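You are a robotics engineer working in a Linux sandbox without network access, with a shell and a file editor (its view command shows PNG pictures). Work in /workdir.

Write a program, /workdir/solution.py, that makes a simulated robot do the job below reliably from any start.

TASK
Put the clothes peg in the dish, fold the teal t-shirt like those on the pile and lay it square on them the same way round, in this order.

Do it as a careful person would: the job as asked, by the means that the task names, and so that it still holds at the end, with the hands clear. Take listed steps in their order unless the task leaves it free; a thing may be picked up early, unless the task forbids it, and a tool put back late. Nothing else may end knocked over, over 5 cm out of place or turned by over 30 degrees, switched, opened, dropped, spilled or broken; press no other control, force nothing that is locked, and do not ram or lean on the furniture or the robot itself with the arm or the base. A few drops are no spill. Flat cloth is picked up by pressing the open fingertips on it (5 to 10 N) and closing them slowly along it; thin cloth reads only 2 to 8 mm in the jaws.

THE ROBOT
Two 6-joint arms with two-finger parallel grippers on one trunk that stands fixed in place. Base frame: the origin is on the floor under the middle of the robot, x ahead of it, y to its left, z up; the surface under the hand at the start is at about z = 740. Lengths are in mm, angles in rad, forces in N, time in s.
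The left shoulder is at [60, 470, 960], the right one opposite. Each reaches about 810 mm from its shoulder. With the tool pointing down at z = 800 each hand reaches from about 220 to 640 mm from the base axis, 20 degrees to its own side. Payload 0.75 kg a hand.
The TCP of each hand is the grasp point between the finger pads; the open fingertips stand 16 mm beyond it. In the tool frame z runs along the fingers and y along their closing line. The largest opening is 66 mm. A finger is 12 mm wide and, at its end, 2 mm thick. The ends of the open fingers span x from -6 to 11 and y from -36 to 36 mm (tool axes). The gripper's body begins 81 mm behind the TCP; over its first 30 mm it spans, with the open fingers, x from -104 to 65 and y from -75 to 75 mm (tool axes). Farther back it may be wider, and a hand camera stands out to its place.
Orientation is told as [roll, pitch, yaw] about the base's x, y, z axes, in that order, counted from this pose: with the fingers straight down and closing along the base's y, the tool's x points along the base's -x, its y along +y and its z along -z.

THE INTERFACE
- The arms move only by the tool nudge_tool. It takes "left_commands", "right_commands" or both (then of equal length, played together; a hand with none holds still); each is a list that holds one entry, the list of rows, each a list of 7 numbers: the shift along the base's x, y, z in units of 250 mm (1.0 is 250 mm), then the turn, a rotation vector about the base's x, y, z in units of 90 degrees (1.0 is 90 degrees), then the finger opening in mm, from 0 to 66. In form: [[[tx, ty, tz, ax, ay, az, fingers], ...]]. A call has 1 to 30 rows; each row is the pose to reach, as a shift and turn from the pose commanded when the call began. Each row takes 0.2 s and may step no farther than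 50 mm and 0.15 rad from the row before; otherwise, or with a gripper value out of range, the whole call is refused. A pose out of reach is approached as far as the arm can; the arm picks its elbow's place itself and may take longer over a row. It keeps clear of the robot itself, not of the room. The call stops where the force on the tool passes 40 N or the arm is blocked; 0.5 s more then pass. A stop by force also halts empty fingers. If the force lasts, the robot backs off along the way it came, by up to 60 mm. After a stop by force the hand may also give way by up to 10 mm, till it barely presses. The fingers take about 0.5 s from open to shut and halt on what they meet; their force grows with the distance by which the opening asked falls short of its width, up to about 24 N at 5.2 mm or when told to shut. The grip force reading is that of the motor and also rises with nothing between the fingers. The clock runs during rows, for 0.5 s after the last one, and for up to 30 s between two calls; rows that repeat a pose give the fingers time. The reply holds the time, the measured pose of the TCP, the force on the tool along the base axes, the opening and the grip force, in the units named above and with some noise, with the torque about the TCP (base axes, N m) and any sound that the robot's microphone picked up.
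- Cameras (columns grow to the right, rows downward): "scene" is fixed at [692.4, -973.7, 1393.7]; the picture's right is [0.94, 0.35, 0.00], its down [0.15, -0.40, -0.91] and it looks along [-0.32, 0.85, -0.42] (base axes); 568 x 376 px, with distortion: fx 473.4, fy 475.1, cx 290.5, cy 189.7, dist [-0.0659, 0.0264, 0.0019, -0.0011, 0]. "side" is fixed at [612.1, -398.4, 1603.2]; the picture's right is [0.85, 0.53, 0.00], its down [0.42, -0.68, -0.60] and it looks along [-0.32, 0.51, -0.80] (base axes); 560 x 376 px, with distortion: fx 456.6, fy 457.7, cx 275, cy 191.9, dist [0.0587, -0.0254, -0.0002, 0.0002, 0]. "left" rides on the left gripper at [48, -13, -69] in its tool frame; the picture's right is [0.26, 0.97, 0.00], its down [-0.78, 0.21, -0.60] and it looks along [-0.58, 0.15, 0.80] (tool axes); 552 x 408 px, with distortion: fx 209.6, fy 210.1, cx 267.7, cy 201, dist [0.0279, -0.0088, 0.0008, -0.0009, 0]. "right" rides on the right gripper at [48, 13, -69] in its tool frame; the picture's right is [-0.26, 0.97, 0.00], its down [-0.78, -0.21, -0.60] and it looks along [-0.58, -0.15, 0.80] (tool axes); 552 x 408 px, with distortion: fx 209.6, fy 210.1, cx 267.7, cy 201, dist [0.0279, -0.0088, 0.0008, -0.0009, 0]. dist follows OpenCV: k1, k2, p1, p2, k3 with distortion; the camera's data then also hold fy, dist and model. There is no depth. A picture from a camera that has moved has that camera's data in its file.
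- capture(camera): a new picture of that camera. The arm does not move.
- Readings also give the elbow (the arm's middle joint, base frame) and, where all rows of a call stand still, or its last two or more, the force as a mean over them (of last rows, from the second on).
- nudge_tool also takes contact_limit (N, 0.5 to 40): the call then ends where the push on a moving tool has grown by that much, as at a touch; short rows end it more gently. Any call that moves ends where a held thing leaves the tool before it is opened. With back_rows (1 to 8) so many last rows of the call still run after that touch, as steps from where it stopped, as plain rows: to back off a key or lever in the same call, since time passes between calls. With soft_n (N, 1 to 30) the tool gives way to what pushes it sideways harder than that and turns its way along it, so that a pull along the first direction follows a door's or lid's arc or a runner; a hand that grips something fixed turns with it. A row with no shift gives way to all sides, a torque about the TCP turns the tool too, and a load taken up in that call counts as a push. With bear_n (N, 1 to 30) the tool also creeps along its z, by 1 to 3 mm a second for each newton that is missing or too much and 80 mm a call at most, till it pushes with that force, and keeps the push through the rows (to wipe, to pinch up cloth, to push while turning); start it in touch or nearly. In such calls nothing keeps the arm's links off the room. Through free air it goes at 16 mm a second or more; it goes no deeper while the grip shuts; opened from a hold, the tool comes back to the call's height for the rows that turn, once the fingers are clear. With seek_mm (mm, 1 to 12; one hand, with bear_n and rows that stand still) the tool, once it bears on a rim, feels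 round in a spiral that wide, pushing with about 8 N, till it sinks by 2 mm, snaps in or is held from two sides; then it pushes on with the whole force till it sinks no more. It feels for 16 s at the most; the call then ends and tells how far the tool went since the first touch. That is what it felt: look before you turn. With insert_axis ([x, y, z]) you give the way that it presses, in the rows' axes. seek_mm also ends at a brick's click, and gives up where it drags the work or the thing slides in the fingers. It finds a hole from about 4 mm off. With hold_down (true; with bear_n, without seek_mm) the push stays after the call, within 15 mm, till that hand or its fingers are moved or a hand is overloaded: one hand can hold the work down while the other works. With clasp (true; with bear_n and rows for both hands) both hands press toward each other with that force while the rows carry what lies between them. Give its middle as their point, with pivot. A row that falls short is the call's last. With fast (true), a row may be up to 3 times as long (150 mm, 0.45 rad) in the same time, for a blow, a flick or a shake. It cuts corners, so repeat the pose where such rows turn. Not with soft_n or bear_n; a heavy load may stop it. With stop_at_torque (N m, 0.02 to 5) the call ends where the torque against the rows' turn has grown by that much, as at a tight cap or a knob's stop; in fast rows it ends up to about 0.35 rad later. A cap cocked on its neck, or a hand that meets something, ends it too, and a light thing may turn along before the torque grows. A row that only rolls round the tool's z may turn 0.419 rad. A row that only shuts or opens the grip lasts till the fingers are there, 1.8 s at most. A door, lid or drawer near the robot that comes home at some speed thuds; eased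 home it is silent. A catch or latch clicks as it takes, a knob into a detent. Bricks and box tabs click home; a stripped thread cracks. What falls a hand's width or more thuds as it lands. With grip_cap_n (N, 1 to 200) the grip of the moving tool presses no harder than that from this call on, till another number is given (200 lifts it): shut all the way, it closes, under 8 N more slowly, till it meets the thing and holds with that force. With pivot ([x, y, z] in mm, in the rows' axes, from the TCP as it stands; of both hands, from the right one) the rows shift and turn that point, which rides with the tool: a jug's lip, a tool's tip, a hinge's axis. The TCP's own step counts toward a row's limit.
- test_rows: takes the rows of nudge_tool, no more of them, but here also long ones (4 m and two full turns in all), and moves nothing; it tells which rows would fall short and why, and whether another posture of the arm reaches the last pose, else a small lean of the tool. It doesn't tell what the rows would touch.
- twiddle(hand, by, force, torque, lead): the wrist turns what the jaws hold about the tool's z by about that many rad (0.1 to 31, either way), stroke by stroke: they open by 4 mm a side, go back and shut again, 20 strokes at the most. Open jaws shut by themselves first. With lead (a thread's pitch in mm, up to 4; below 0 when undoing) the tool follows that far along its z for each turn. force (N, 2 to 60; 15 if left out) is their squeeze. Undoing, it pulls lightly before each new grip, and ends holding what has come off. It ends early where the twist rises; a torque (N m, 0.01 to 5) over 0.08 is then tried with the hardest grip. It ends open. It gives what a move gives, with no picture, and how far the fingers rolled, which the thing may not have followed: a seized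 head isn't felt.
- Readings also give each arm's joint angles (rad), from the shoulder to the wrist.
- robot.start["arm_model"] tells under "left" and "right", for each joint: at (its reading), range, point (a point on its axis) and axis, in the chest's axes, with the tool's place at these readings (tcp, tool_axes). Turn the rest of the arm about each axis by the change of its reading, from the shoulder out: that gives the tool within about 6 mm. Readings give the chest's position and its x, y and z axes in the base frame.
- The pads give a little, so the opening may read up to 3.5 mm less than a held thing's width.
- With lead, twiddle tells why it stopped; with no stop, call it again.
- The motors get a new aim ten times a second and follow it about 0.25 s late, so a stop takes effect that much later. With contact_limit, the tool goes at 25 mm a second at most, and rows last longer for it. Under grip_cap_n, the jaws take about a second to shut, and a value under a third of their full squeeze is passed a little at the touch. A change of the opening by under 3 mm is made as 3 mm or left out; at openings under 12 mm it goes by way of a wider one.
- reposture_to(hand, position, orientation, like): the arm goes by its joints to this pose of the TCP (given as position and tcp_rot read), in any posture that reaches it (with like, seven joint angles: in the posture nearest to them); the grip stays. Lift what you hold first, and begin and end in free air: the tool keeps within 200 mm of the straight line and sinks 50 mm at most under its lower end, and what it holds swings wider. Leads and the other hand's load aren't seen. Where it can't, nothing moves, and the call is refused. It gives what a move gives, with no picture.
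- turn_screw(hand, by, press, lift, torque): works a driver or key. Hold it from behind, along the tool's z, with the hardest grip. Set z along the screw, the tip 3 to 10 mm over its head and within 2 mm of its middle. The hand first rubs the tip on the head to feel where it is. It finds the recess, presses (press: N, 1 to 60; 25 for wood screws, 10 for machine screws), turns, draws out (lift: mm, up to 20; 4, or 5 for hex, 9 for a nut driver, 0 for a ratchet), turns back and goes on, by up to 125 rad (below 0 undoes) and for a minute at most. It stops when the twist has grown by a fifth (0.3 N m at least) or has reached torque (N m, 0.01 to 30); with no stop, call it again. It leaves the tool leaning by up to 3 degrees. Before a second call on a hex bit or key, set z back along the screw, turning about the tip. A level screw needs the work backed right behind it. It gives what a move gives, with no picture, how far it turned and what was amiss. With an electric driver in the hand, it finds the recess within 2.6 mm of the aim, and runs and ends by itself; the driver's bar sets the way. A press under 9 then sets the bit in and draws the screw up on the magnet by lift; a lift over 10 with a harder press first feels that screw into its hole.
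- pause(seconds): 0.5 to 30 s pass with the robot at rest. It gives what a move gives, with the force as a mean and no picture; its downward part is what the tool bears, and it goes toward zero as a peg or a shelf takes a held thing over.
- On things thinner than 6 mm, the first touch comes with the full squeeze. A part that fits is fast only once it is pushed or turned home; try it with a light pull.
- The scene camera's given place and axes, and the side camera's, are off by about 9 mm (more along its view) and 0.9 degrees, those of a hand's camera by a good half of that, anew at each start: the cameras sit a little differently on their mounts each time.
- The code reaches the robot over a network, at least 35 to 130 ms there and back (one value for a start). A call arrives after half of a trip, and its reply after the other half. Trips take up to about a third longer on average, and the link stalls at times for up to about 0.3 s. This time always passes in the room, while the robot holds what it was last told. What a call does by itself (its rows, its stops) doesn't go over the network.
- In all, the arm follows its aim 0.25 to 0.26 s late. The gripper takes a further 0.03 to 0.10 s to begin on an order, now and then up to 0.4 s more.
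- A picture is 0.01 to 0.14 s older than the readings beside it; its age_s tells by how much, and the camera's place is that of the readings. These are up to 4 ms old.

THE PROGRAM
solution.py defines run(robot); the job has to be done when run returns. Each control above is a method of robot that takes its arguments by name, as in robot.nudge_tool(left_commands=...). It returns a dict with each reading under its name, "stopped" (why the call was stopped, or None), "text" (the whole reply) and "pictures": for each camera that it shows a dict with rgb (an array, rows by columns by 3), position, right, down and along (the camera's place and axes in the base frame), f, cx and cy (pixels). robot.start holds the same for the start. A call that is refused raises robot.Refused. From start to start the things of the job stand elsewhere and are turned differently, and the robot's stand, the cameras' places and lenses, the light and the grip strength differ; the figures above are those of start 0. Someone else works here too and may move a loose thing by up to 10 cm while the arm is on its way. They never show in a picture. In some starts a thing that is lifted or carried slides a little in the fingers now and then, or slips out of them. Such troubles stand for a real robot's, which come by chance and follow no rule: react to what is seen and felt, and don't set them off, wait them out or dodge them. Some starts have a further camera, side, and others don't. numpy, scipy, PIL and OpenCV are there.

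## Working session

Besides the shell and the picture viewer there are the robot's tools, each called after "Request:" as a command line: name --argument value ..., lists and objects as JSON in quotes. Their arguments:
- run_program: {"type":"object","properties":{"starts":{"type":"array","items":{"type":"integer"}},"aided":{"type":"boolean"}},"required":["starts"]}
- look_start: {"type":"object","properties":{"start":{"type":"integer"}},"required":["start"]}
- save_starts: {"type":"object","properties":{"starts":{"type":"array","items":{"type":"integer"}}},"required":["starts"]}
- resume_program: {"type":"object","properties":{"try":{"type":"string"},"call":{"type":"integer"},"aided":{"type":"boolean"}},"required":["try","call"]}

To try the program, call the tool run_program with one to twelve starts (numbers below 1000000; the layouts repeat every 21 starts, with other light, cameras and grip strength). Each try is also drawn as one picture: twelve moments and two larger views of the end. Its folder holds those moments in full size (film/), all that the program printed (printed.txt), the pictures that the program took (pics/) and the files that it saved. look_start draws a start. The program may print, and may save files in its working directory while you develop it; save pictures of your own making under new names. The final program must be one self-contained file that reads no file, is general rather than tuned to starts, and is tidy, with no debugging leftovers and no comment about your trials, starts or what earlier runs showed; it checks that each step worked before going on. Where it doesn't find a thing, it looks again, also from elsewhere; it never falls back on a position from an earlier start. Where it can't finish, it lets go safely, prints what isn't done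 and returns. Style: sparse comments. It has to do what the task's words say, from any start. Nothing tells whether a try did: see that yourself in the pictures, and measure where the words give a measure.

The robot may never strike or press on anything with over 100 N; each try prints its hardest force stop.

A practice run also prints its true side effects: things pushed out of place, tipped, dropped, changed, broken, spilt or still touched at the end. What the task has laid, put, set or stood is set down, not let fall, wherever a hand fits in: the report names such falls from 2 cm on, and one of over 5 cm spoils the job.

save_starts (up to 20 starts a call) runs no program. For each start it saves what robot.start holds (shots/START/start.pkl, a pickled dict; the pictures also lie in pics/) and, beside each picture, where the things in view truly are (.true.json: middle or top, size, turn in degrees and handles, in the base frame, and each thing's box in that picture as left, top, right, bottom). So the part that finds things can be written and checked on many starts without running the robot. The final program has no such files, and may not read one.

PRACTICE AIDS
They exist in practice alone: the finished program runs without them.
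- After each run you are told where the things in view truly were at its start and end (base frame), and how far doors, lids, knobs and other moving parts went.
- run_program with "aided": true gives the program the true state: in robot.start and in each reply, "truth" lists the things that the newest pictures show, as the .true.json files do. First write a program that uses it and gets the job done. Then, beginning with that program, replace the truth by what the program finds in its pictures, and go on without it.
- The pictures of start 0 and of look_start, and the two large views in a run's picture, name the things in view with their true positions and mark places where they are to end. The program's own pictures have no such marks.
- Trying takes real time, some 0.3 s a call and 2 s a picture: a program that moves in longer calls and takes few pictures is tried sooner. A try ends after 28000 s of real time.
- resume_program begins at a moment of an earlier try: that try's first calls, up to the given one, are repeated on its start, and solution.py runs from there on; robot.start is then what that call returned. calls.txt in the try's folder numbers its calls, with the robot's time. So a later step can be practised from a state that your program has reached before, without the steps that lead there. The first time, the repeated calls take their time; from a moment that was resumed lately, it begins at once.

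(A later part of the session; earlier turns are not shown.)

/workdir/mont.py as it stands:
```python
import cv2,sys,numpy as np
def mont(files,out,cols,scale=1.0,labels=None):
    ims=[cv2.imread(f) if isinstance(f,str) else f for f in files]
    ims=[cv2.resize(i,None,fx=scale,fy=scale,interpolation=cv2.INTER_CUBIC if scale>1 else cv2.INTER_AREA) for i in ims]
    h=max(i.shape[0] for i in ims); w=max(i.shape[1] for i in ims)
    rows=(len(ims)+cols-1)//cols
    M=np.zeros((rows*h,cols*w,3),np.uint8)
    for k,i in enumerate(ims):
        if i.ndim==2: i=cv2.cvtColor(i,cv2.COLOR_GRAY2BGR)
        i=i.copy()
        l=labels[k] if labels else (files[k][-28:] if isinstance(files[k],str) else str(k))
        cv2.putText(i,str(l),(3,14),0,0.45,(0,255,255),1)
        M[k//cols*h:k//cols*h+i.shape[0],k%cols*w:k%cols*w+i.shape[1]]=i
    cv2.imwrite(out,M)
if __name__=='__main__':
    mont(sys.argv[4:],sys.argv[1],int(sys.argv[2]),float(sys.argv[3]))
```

View /workdir/v/a.png

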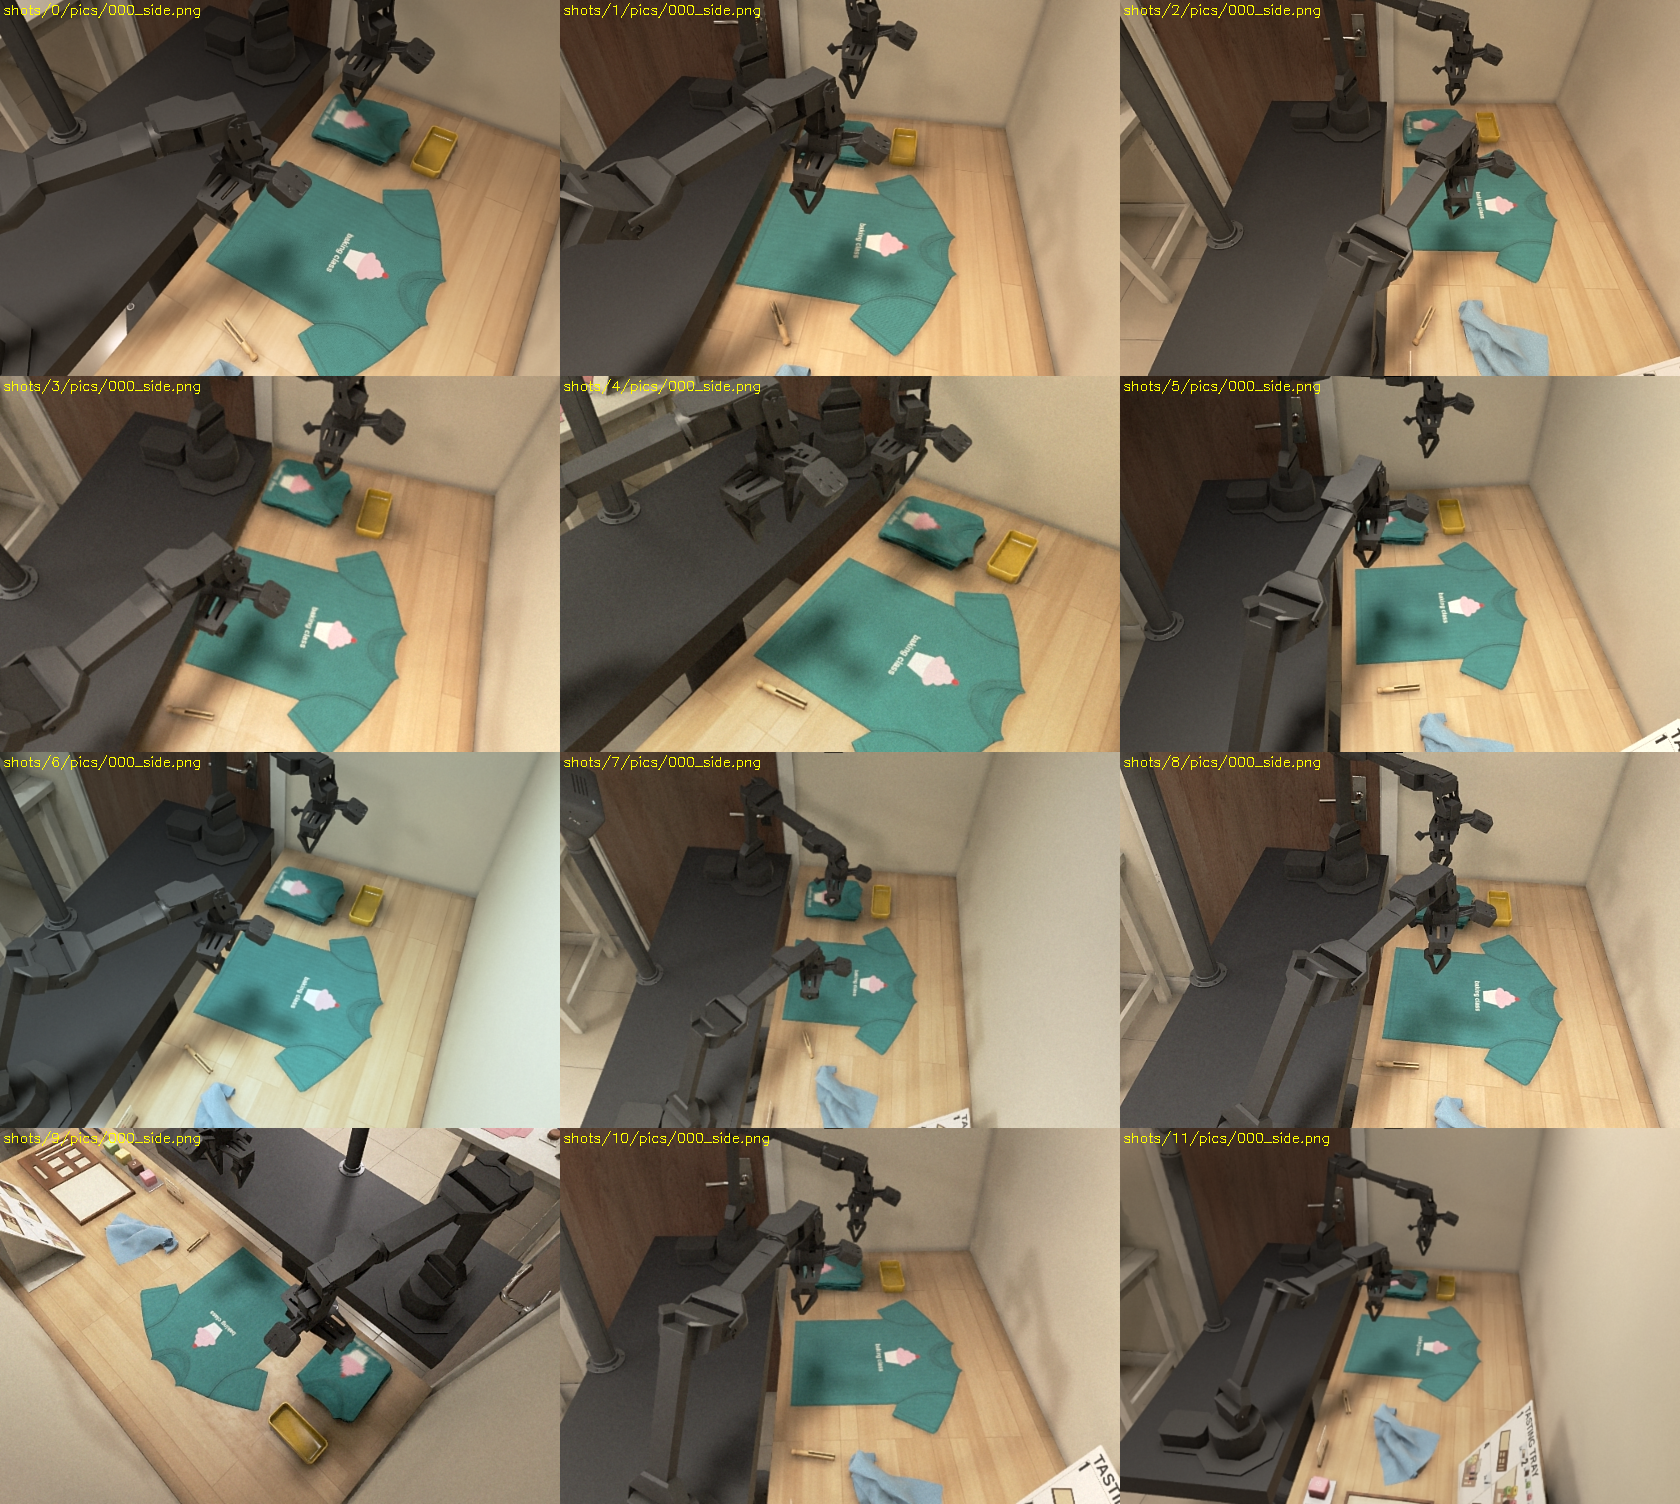

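View /workdir/v/b.png

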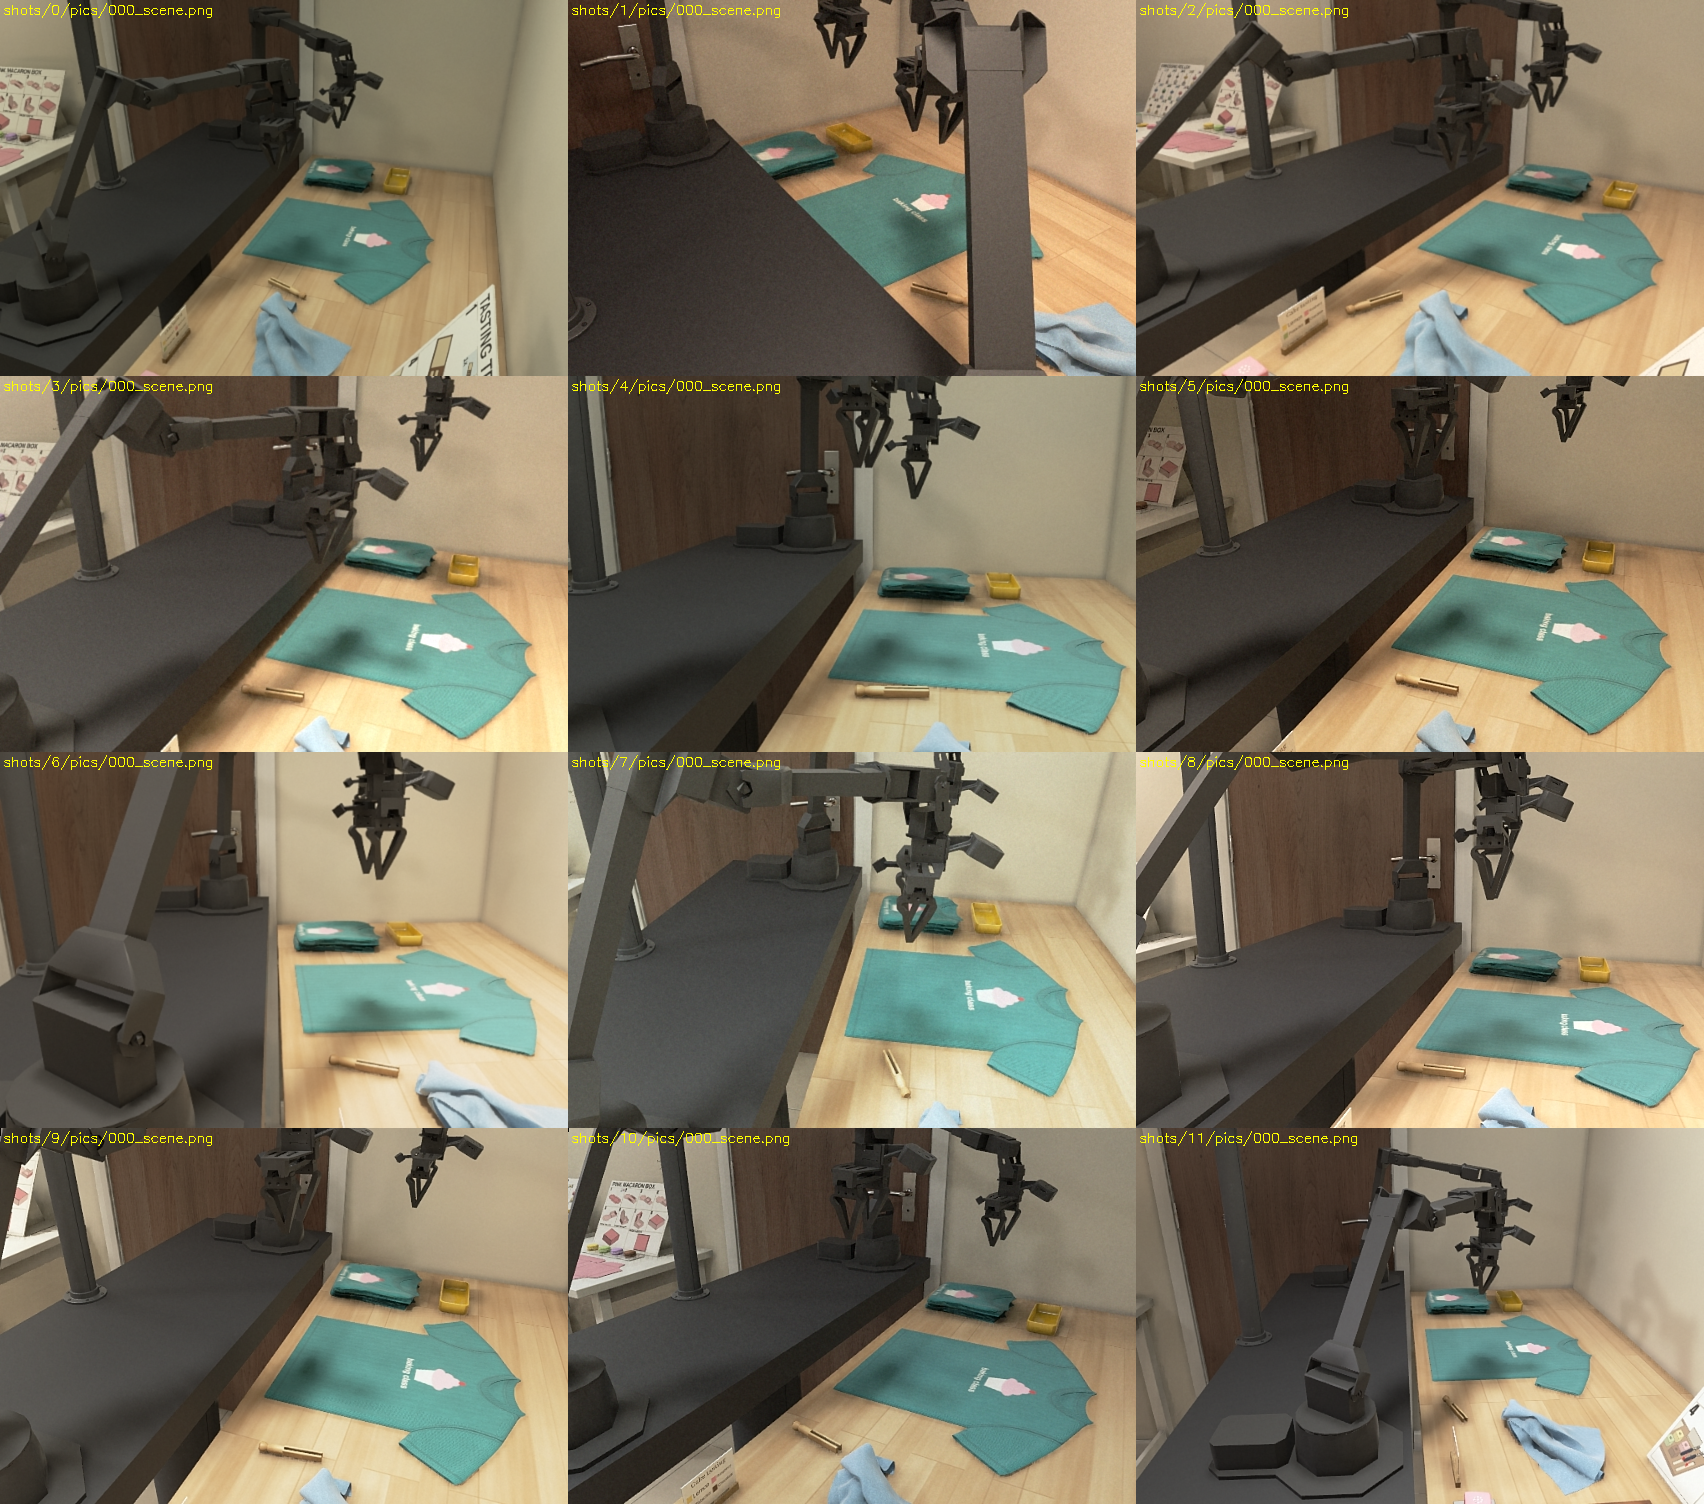

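View /workdir/v/c.png

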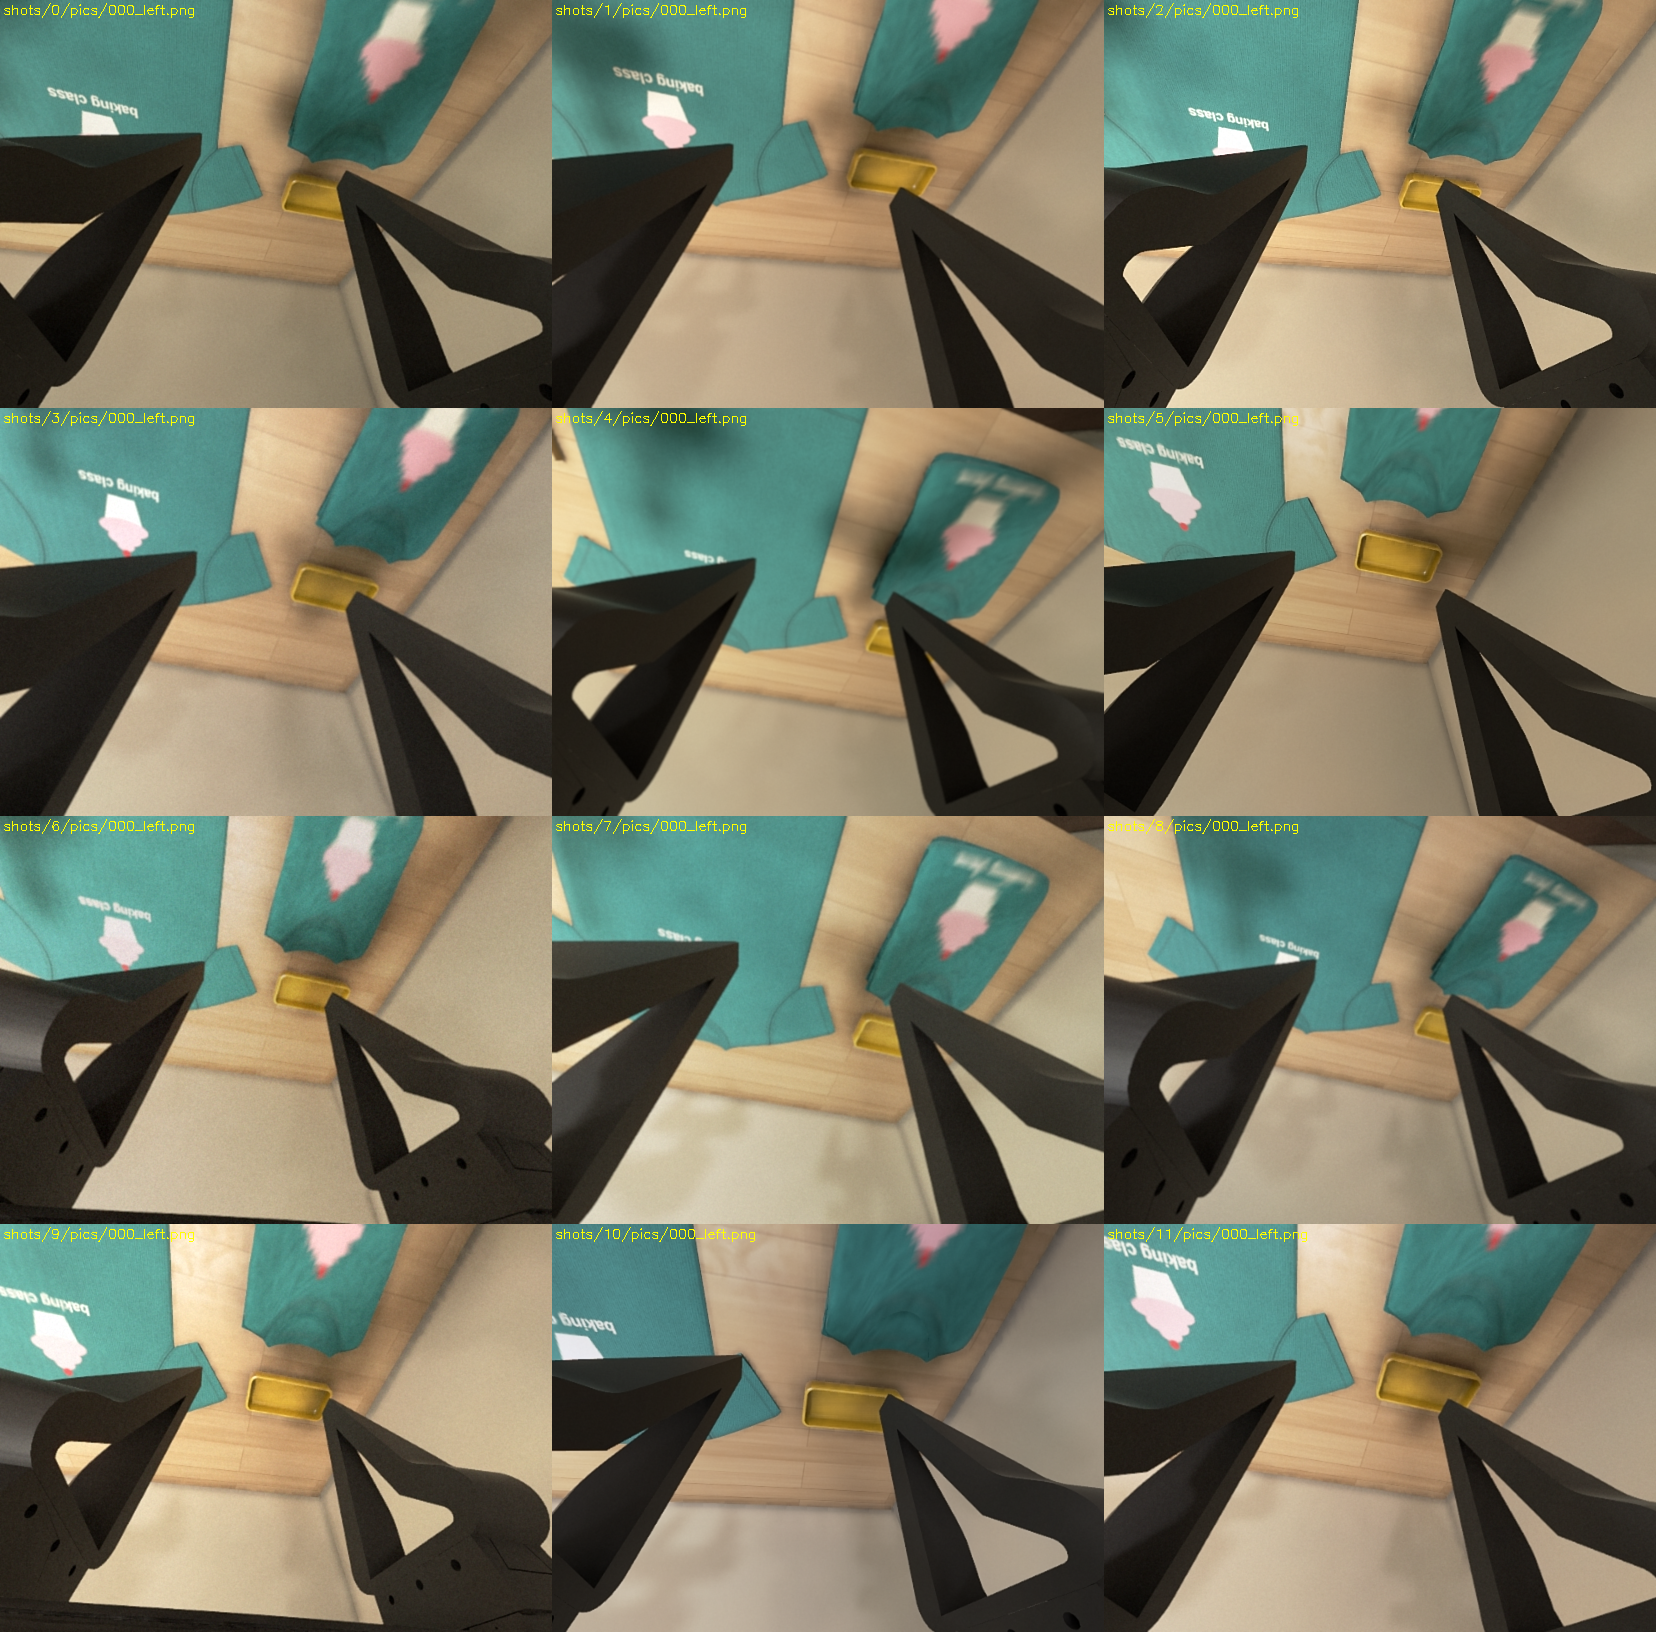

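```bash
cd /workdir; cat > solution.py <<'E'
import numpy as np, time, os, sys
from scipy.spatial.transform import Rotation as Rot
R0=np.diag([-1.,1,-1])
def run(robot):
    print(os.getcwd(), os.listdir('.'), os.path.exists('/workdir/mont.py'))
    print([m for m in dir(robot) if not m.startswith('_')])
    print(robot.start.get('truth'))
    t=time.time()
    r=robot.nudge_tool(left_commands=[[[0,0,0.1,0,0,0,66],[0,0,0.2,0,0,0,66]]])
    print(time.time()-t, r['text'], list(r), list(r['pictures']))
    t=time.time()
    r=robot.capture(camera='left')
    print(time.time()-t, r['text'], list(r), list(r['pictures']))
    t=time.time()
    r=robot.test_rows(left_commands=[[[0.5,0,0,0,0,0,66],[1.5,0,-1,0,0,0,66]]])
    print(time.time()-t, r)
    p=np.array(robot.start['left_position'])+[0,0,50]
    tgt=np.array([560,300,790.])
    d=(tgt-p)/250
    t=time.time()
    r=robot.nudge_tool(left_commands=[[[*(d*k/10),0,0,0,40] for k in range(1,11)]])
    print(time.time()-t, r['text'])
    t=time.time()
    r=robot.nudge_tool(left_commands=[[[0,0,-k*8/250,0,0,0,40] for k in range(1,8)]],contact_limit=5)
    print(time.time()-t, r['text'])
    t=time.time()
    r=robot.nudge_tool(left_commands=[[[0,0,0,0,0,0,g] for g in [40,40,40,40,40,35,30,25,20,15,10,5,0,0,0]]],bear_n=7)
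    print(time.time()-t, r['text'])
    robot.capture(camera='left')
    t=time.time()
    r=robot.nudge_tool(left_commands=[[[0,-k*10/250,k*15/250,0,0,0,0] for k in range(1,11)]])
    print(time.time()-t, r['text'])
    robot.capture(camera='side');robot.capture(camera='scene')
    r=robot.nudge_tool(left_commands=[[[-k*6/250,-k*30/250,-k*5/250,0,0,0,0] for k in range(1,11)]])
    print(time.time()-t, r['text'])
    robot.capture(camera='side');robot.capture(camera='scene')
    r=robot.nudge_tool(left_commands=[[[0,0,0,0,0,0,66]]*3+[[0,k*30/250,k*15/250,0,0,0,66] for k in range(1,11)]])
    print(time.time()-t, r['text'])
    robot.capture(camera='side');robot.capture(camera='scene');r=robot.capture(camera='left')
    print(r.get('truth'))
E
```

```text
(no output)
```

Request:
run_program --starts '[0]' --aided true

```text
start 0: the program ran to its end; ended at 24 s after 17 calls; force stops 0; side effects: none; picture: runs/002_start0/film.png
truly, at the start (base frame, mm): clothes peg middle [393.0, -178.0, 748.0], turned 162.0 degrees; class dish top [545.0, 460.0, 745.0], turned -90.0 degrees; teal t-shirt middle [468.0, 90.0, 742.0], its own corners (two of the hem, then the upper outer ends) [[237.0, 257.0, 742.0], [237.0, -76.0, 742.0], [583.0, -162.0, 743.0], [583.0, 342.0, 743.0]], the middle of its top edge [671.0, 90.0, 742.0], 100% lying open; folded teal t-shirt middle [361.0, 442.0, 771.0], turned -84.0 degrees; folded teal t-shirt middle [361.0, 448.0, 750.0], turned -87.0 degrees; dish middle [545.0, 460.0, 755.0], turned -90.0 degrees; napkin middle [440.0, -330.0, 755.0], its own corners [[436.0, -238.0, 741.0], [396.0, -324.0, 741.0], [435.0, -487.0, 741.0], [569.0, -301.0, 741.0]], 31% lying open; flavour card middle [255.0, -410.0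, 773.0], turned -90.0 degrees
truly, at the end (base frame, mm): clothes peg middle [393.0, -178.0, 748.0], turned 162.0 degrees; class dish top [545.0, 460.0, 745.0], turned -90.0 degrees; teal t-shirt middle [476.0, 70.0, 747.0], its own corners (two of the hem, then the upper outer ends) [[309.0, 254.0, 742.0], [244.0, -64.0, 742.0], [587.0, -150.0, 742.0], [566.0, 159.0, 753.0]], the middle of its top edge [674.0, 103.0, 742.0], 78% lying open; dish middle [545.0, 460.0, 755.0], turned -90.0 degrees; folded teal t-shirt middle [361.0, 442.0, 771.0], turned -84.0 degrees; folded teal t-shirt middle [361.0, 448.0, 750.0], turned -87.0 degrees; napkin middle [440.0, -330.0, 755.0], its own corners [[436.0, -238.0, 741.0], [396.0, -324.0, 741.0], [435.0, -487.0, 741.0], [569.0, -301.0, 741.0]], 31% lying open; flavour card middle [255.0, -410.0, 773.0], turned -90.0 degrees
 angles: [0.949, 0.49, 0.0, 1.052, 0.003, 1.621, 0.942]
right_elbow: [173.1, -311.9, 1196.1]
left joints allow a turn about the tool's z of: [3.491, -2.443]
chest position: [-0.2, -0.1, 959.8]
chest axes: [[1.0, 0.0, 0.0], [0.0, 1.0, 0.0], [0.0, 0.0, 1.0]]
45.912550926208496 time_s: 23.6
left_position: [552.7, 440.8, 1027.8]
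left_tcp_rot: [-0.002, 0.03, 0.005]
left_ft_force: [2.0, 1.1, -2.6]
left_torque: [0.02, -0.1, 0.09]
left_finger_gap: 66.1
left_gripper_force: 0.2
left_joint angles: [0.058, 0.525, 0.0, 0.918, 0.003, 1.728, 0.063]
left_elbow: [262.0, 458.1, 1190.0]
right_position: [344.1, -71.6, 1005.1]
right_tcp_rot: [-0.017, 0.016, 0.007]
right_ft_force: [-0.7, -1.7, 0.1]
right_torque: [0.0, 0.0, -0.01]
right_finger_gap: 66.1
right_gripper_force: 0.0
right_joint angles: [0.949, 0.492, 0.0, 1.052, 0.003, 1.621, 0.942]
right_elbow: [173.1, -311.9, 1196.1]
left joints allow a turn about the tool's z of: [2.967, -2.967]
chest position: [-0.2, -0.1, 959.8]
chest axes: [[1.0, 0.0, 0.0], [0.0, 1.0, 0.0], [0.0, 0.0, 1.0]]
[{'name': 'clothes peg', 'centre': [393.0, -178.0, 748.0], 'size': [100.0, 14.0, 16.0], 'yaw': 162.0, 'tilt': 0, 'foot_top_z': [740.0, 756.0]}, {'name': 'class dish', 'top': [545.0, 460.0, 745.0], 'size': [142.0, 62.0], 'yaw': -90.0}, {'name': 'teal t-shirt', 'centre': [476.0, 70.0, 747.0], 'corners': [[577.0, -158.0, 742.0], [686.0, 153.0, 753.0], [309.0, 254.0, 742.0], [244.0, -64.0, 742.0]], 'top_z': 790.0, 'own_corners': [[309.0, 254.0, 742.0], [244.0, -64.0, 742.0], [587.0, -150.0, 742.0], [566.0, 159.0, 753.0]], 'lies_open': 0.78, 'neck': [674.0, 103.0, 742.0]}, {'name': 'dish', 'centre': [545.0, 460.0, 755.0], 'size': [150.0, 70.0, 30.0], 'yaw': -90.0, 'tilt': 0, 'foot_top_z': [740.0, 770.0]}, {'name': 'folded teal t-shirt', 'centre': [361.0, 442.0, 771.0], 'size': [189.0, 229.0, 21.0], 'yaw': -84.0, 'tilt': 0, 'foot_top_z': [761.0, 782.0]}, {'name': 'folded teal t-shirt', 'centre': [361.0, 448.0, 750.0], 'size': [189.0, 229.0, 21.0], 'yaw': -87.0, 'tilt': 0, 'foot_top_z': [738.0, 762.0]}, {'name': 'napkin', 'centre': [440.0, -330.0, 755.0], 'corners': [[435.0, -487.0,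 741.0], [516.0, -452.0, 741.0], [433.0, -225.0, 741.0], [373.0, -246.0, 741.0]], 'top_z': 789.0, 'own_corners': [[436.0, -238.0, 741.0], [396.0, -324.0, 741.0], [435.0, -487.0, 741.0], [569.0, -301.0, 741.0]], 'lies_open': 0.31}, {'name': 'flavour card', 'centre': [255.0, -410.0, 773.0], 'size': [88.0, 9.0, 67.0], 'yaw': -90.0, 'tilt': 0, 'foot_top_z': [740.0, 807.0]}]
```

```bash
cd /workdir; ls -R runs/002_start0 | head -60; cat runs/002_start0/calls.txt | cut -c1-200; grep -v -E "^(right_|chest|left_elbow)" runs/002_start0/printed.txt | cut -c1-600 | head -120
```

```text
runs/002_start0:
calls.txt
film
film.png
pics
printed.txt
solution.py

runs/002_start0/film:
00_0s.png
01_6s.png
02_6s.png
03_15s.png
04_15s.png
05_18s.png
06_18s.png
07_20s.png
08_20s.png
09_24s.png
10_24s.png
11_24s.png

runs/002_start0/pics:
000_left.json
000_left.png
000_right.json
000_right.png
000_scene.json
000_scene.png
000_side.json
000_side.png
002_left.json
002_left.png
009_left.json
009_left.png
011_side.json
011_side.png
012_scene.json
012_scene.png
014_side.json
014_side.png
015_scene.json
015_scene.png
017_side.json
017_side.png
018_scene.json
018_scene.png
019_left.json
019_left.png
1 1.0 s nudge_tool
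2 1.1 s capture
3 1.2 s test_rows
4 3.9 s nudge_tool
5 6.2 s nudge_tool
6 15.5 s nudge_tool
7 15.6 s capture
8 18.2 s nudge_tool
9 18.4 s capture
10 18.5 s capture
11 19.6 s nudge_tool
12 19.7 s capture
13 19.9 s capture
14 23.6 s nudge_tool
15 23.7 s capture
16 23.8 s capture
17 23.9 s capture
/workdir/runs/002_start0 ['.link', 'solution.py', 'printed.txt', 'pics'] True
['Refused', 'start']
[{'name': 'clothes peg', 'centre': [393.0, -178.0, 748.0], 'size': [100.0, 14.0, 16.0], 'yaw': 162.0, 'tilt': 0, 'foot_top_z': [740.0, 756.0]}, {'name': 'class dish', 'top': [545.0, 460.0, 745.0], 'size': [142.0, 62.0], 'yaw': -90.0}, {'name': 'teal t-shirt', 'centre': [468.0, 90.0, 742.0], 'corners': [[237.0, -76.0, 742.0], [583.0, -162.0, 743.0], [583.0, 342.0, 743.0], [237.0, 257.0, 742.0]], 'top_z': 748.0, 'own_corners': [[237.0, 257.0, 742.0], [237.0, -76.0, 742.0], [583.0, -162.0, 743.0], [583.0, 342.0, 743.0]], 'lies_open': 1.0, 'neck': [671.0, 90.0, 742.0]}, {'name': 'folded teal t-shi
1.235673189163208 time_s: 1.0
left_position: [386.9, 309.8, 1033.7]
left_tcp_rot: [0.014, 0.03, -0.002]
left_ft_force: [0.4, -0.3, -2.8]
left_torque: [-0.05, -0.04, -0.01]
left_finger_gap: 66.1
left_gripper_force: 0.0
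left_joint angles: [0.456, 0.04, 0.0, 1.611, 0.0, 1.524, 0.452]
left joints allow a turn about the tool's z of: [3.491, -2.618]
1.373023271560669 taken ['stopped', 'text', 'taken', 'truth', 'pictures'] ['left']
0.3864588737487793 {'stopped': None, 'text': 'left hand would fall short: row 2 (row 2: the arm is stretched; short by 210.0 mm and 0.0 rad; no clear posture reaches the last pose from here)', 'left hand would fall short': 'row 2 (row 2: the arm is stretched; short by 210.0 mm and 0.0 rad; no clear posture reaches the last pose from here)', 'truth': [{'name': 'clothes peg', 'centre': [393.0, -178.0, 748.0], 'size': [100.0, 14.0, 16.0], 'yaw': 162.0, 'tilt': 0, 'foot_top_z': [740.0, 756.0]}, {'name': 'class dish', 'top': [545.0, 460.0, 745.0], 'size': [142.0, 62.0], 'yaw': -90.0}, {'name': 'tea
1.8267552852630615 time_s: 3.9
left_position: [553.8, 297.8, 789.4]
left_tcp_rot: [0.009, 0.024, -0.002]
left_ft_force: [-7.9, 2.6, 0.7]
left_torque: [0.05, 0.08, 0.11]
left_finger_gap: 39.9
left_gripper_force: 0.1
left_joint angles: [0.335, 0.817, 0.0, 1.213, 0.0, 1.138, 0.333]
left joints allow a turn about the tool's z of: [3.316, -2.618]
8.262620449066162 time_s: 6.2
left_position: [558.8, 296.8, 759.3]
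left_tcp_rot: [0.002, 0.007, -0.003]
left_ft_force: [0.3, 0.5, 2.2]
left_torque: [-0.09, -0.06, -0.01]
left_finger_gap: 39.9
left_gripper_force: 0.0
left_joint angles: [0.333, 0.874, 0.0, 1.211, 0.002, 1.063, 0.33]
left joints allow a turn about the tool's z of: [3.316, -2.618]
stopped in row 6 (left hand): the force on the tool changed by as much as was asked; the commanded pose now lies on the row's line, as far along as the tool got
84.51071810722351 time_s: 15.5
left_position: [563.0, 293.1, 758.9]
left_tcp_rot: [-0.008, -0.012, -0.005]
left_ft_force: [-5.0, 2.4, 9.9]
left_mean force: [-5.72, 1.47, 8.58]
left_torque: [0.01, -0.05, 0.01]
left_finger_gap: 3.4
left_gripper_force: 8.6
left_joint angles: [0.337, 0.878, 0.0, 1.204, 0.005, 1.044, 0.33]
left joints allow a turn about the tool's z of: [3.316, -2.618]
17.67962408065796 time_s: 18.2
left_position: [561.1, 197.5, 897.3]
left_tcp_rot: [0.003, 0.005, -0.007]
left_ft_force: [-11.7, 5.6, -0.9]
left_torque: [-0.07, -0.04, -0.12]
left_finger_gap: 3.4
left_gripper_force: 8.5
left_joint angles: [0.497, 0.899, 0.0, 0.681, 0.0, 1.569, 0.49]
left joints allow a turn about the tool's z of: [3.491, -2.443]
28.91268801689148 time_s: 19.6
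left_position: [547.8, 139.7, 886.5]
left_tcp_rot: [0.009, 0.01, -0.01]
left_ft_force: [-5.7, 3.8, 0.2]
left_torque: [0.0, 0.12, -0.07]
left_finger_gap: 3.4
left_gripper_force: 8.0
left_joint angles: [0.595, 1.119, 0.0, 0.288, -0.002, 1.749, 0.583]
left hand out of reach, approached as far as the arm can: row 2 (row 2: the arm is stretched; short by 6.0 mm and 0.0 rad)
left joints allow a turn about the tool's z of: [3.491, -2.443]
45.912550926208496 time_s: 23.6
left_position: [552.7, 440.8, 1027.8]
left_tcp_rot: [-0.002, 0.03, 0.005]
left_ft_force: [2.0, 1.1, -2.6]
left_torque: [0.02, -0.1, 0.09]
left_finger_gap: 66.1
left_gripper_force: 0.2
left_joint angles: [0.058, 0.525, 0.0, 0.918, 0.003, 1.728, 0.063]
left joints allow a turn about the tool's z of: [2.967, -2.967]
[{'name': 'clothes peg', 'centre': [393.0, -178.0, 748.0], 'size': [100.0, 14.0, 16.0], 'yaw': 162.0, 'tilt': 0, 'foot_top_z': [740.0, 756.0]}, {'name': 'class dish', 'top': [545.0, 460.0, 745.0], 'size': [142.0, 62.0], 'yaw': -90.0}, {'name': 'teal t-shirt', 'centre': [476.0, 70.0, 747.0], 'corners': [[577.0, -158.0, 742.0], [686.0, 153.0, 753.0], [309.0, 254.0, 742.0], [244.0, -64.0, 742.0]], 'top_z': 790.0, 'own_corners': [[309.0, 254.0, 742.0], [244.0, -64.0, 742.0], [587.0, -150.0, 742.0], [566.0, 159.0, 753.0]], 'lies_open': 0.78, 'neck': [674.0, 103.0, 742.0]}, {'name': 'dish', 'centre'
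```

View /workdir/runs/002_start0/film.png

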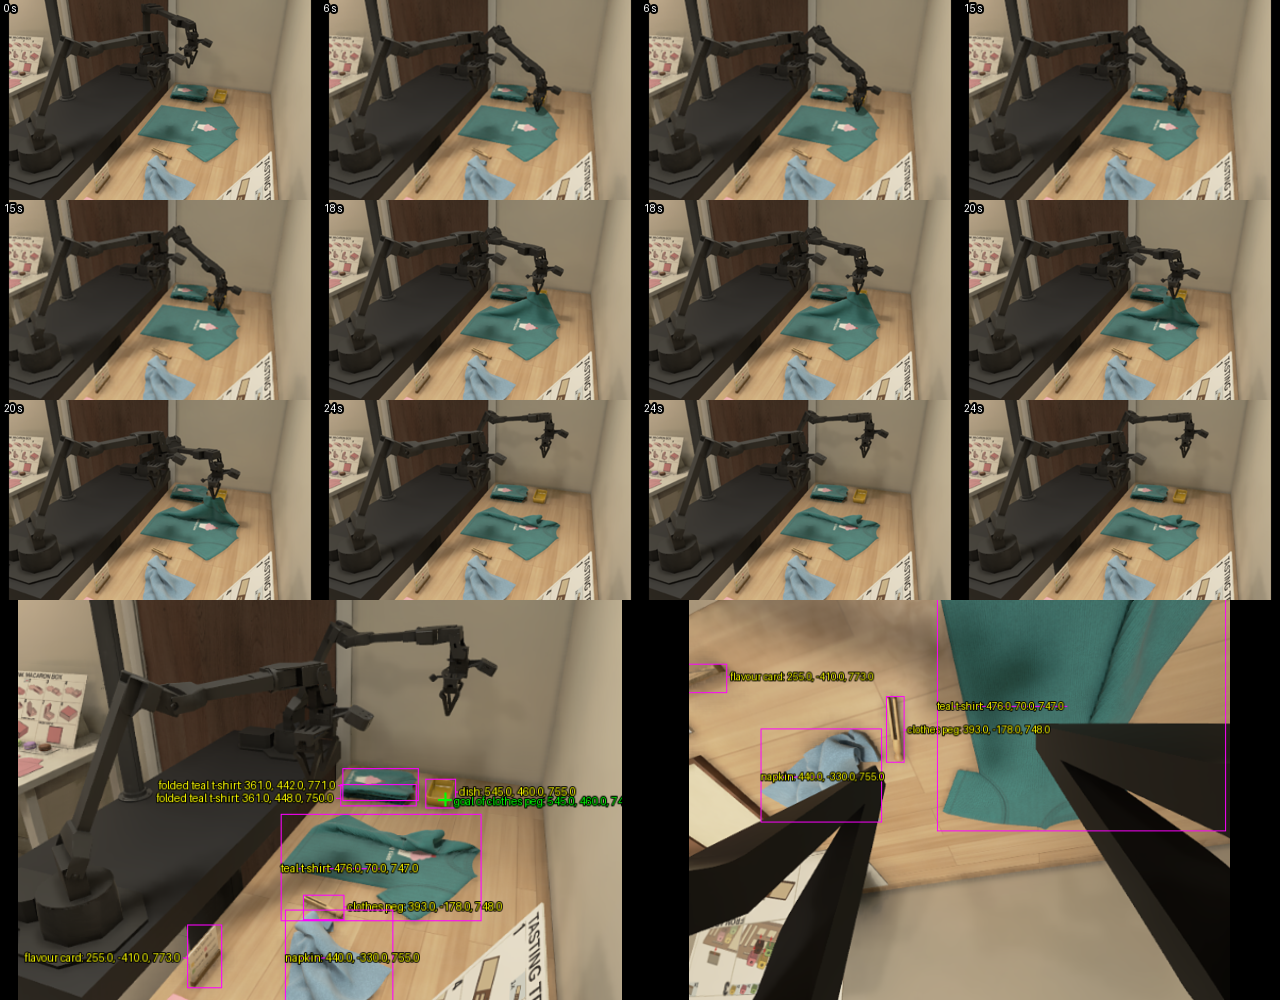

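```bash
cd /workdir; R=runs/002_start0/pics; python3 mont.py v/a.png 2 1.5 $R/009_left.png $R/011_side.png $R/014_side.png $R/017_side.png $R/018_scene.png $R/019_left.png
```

```text
(no output)
```

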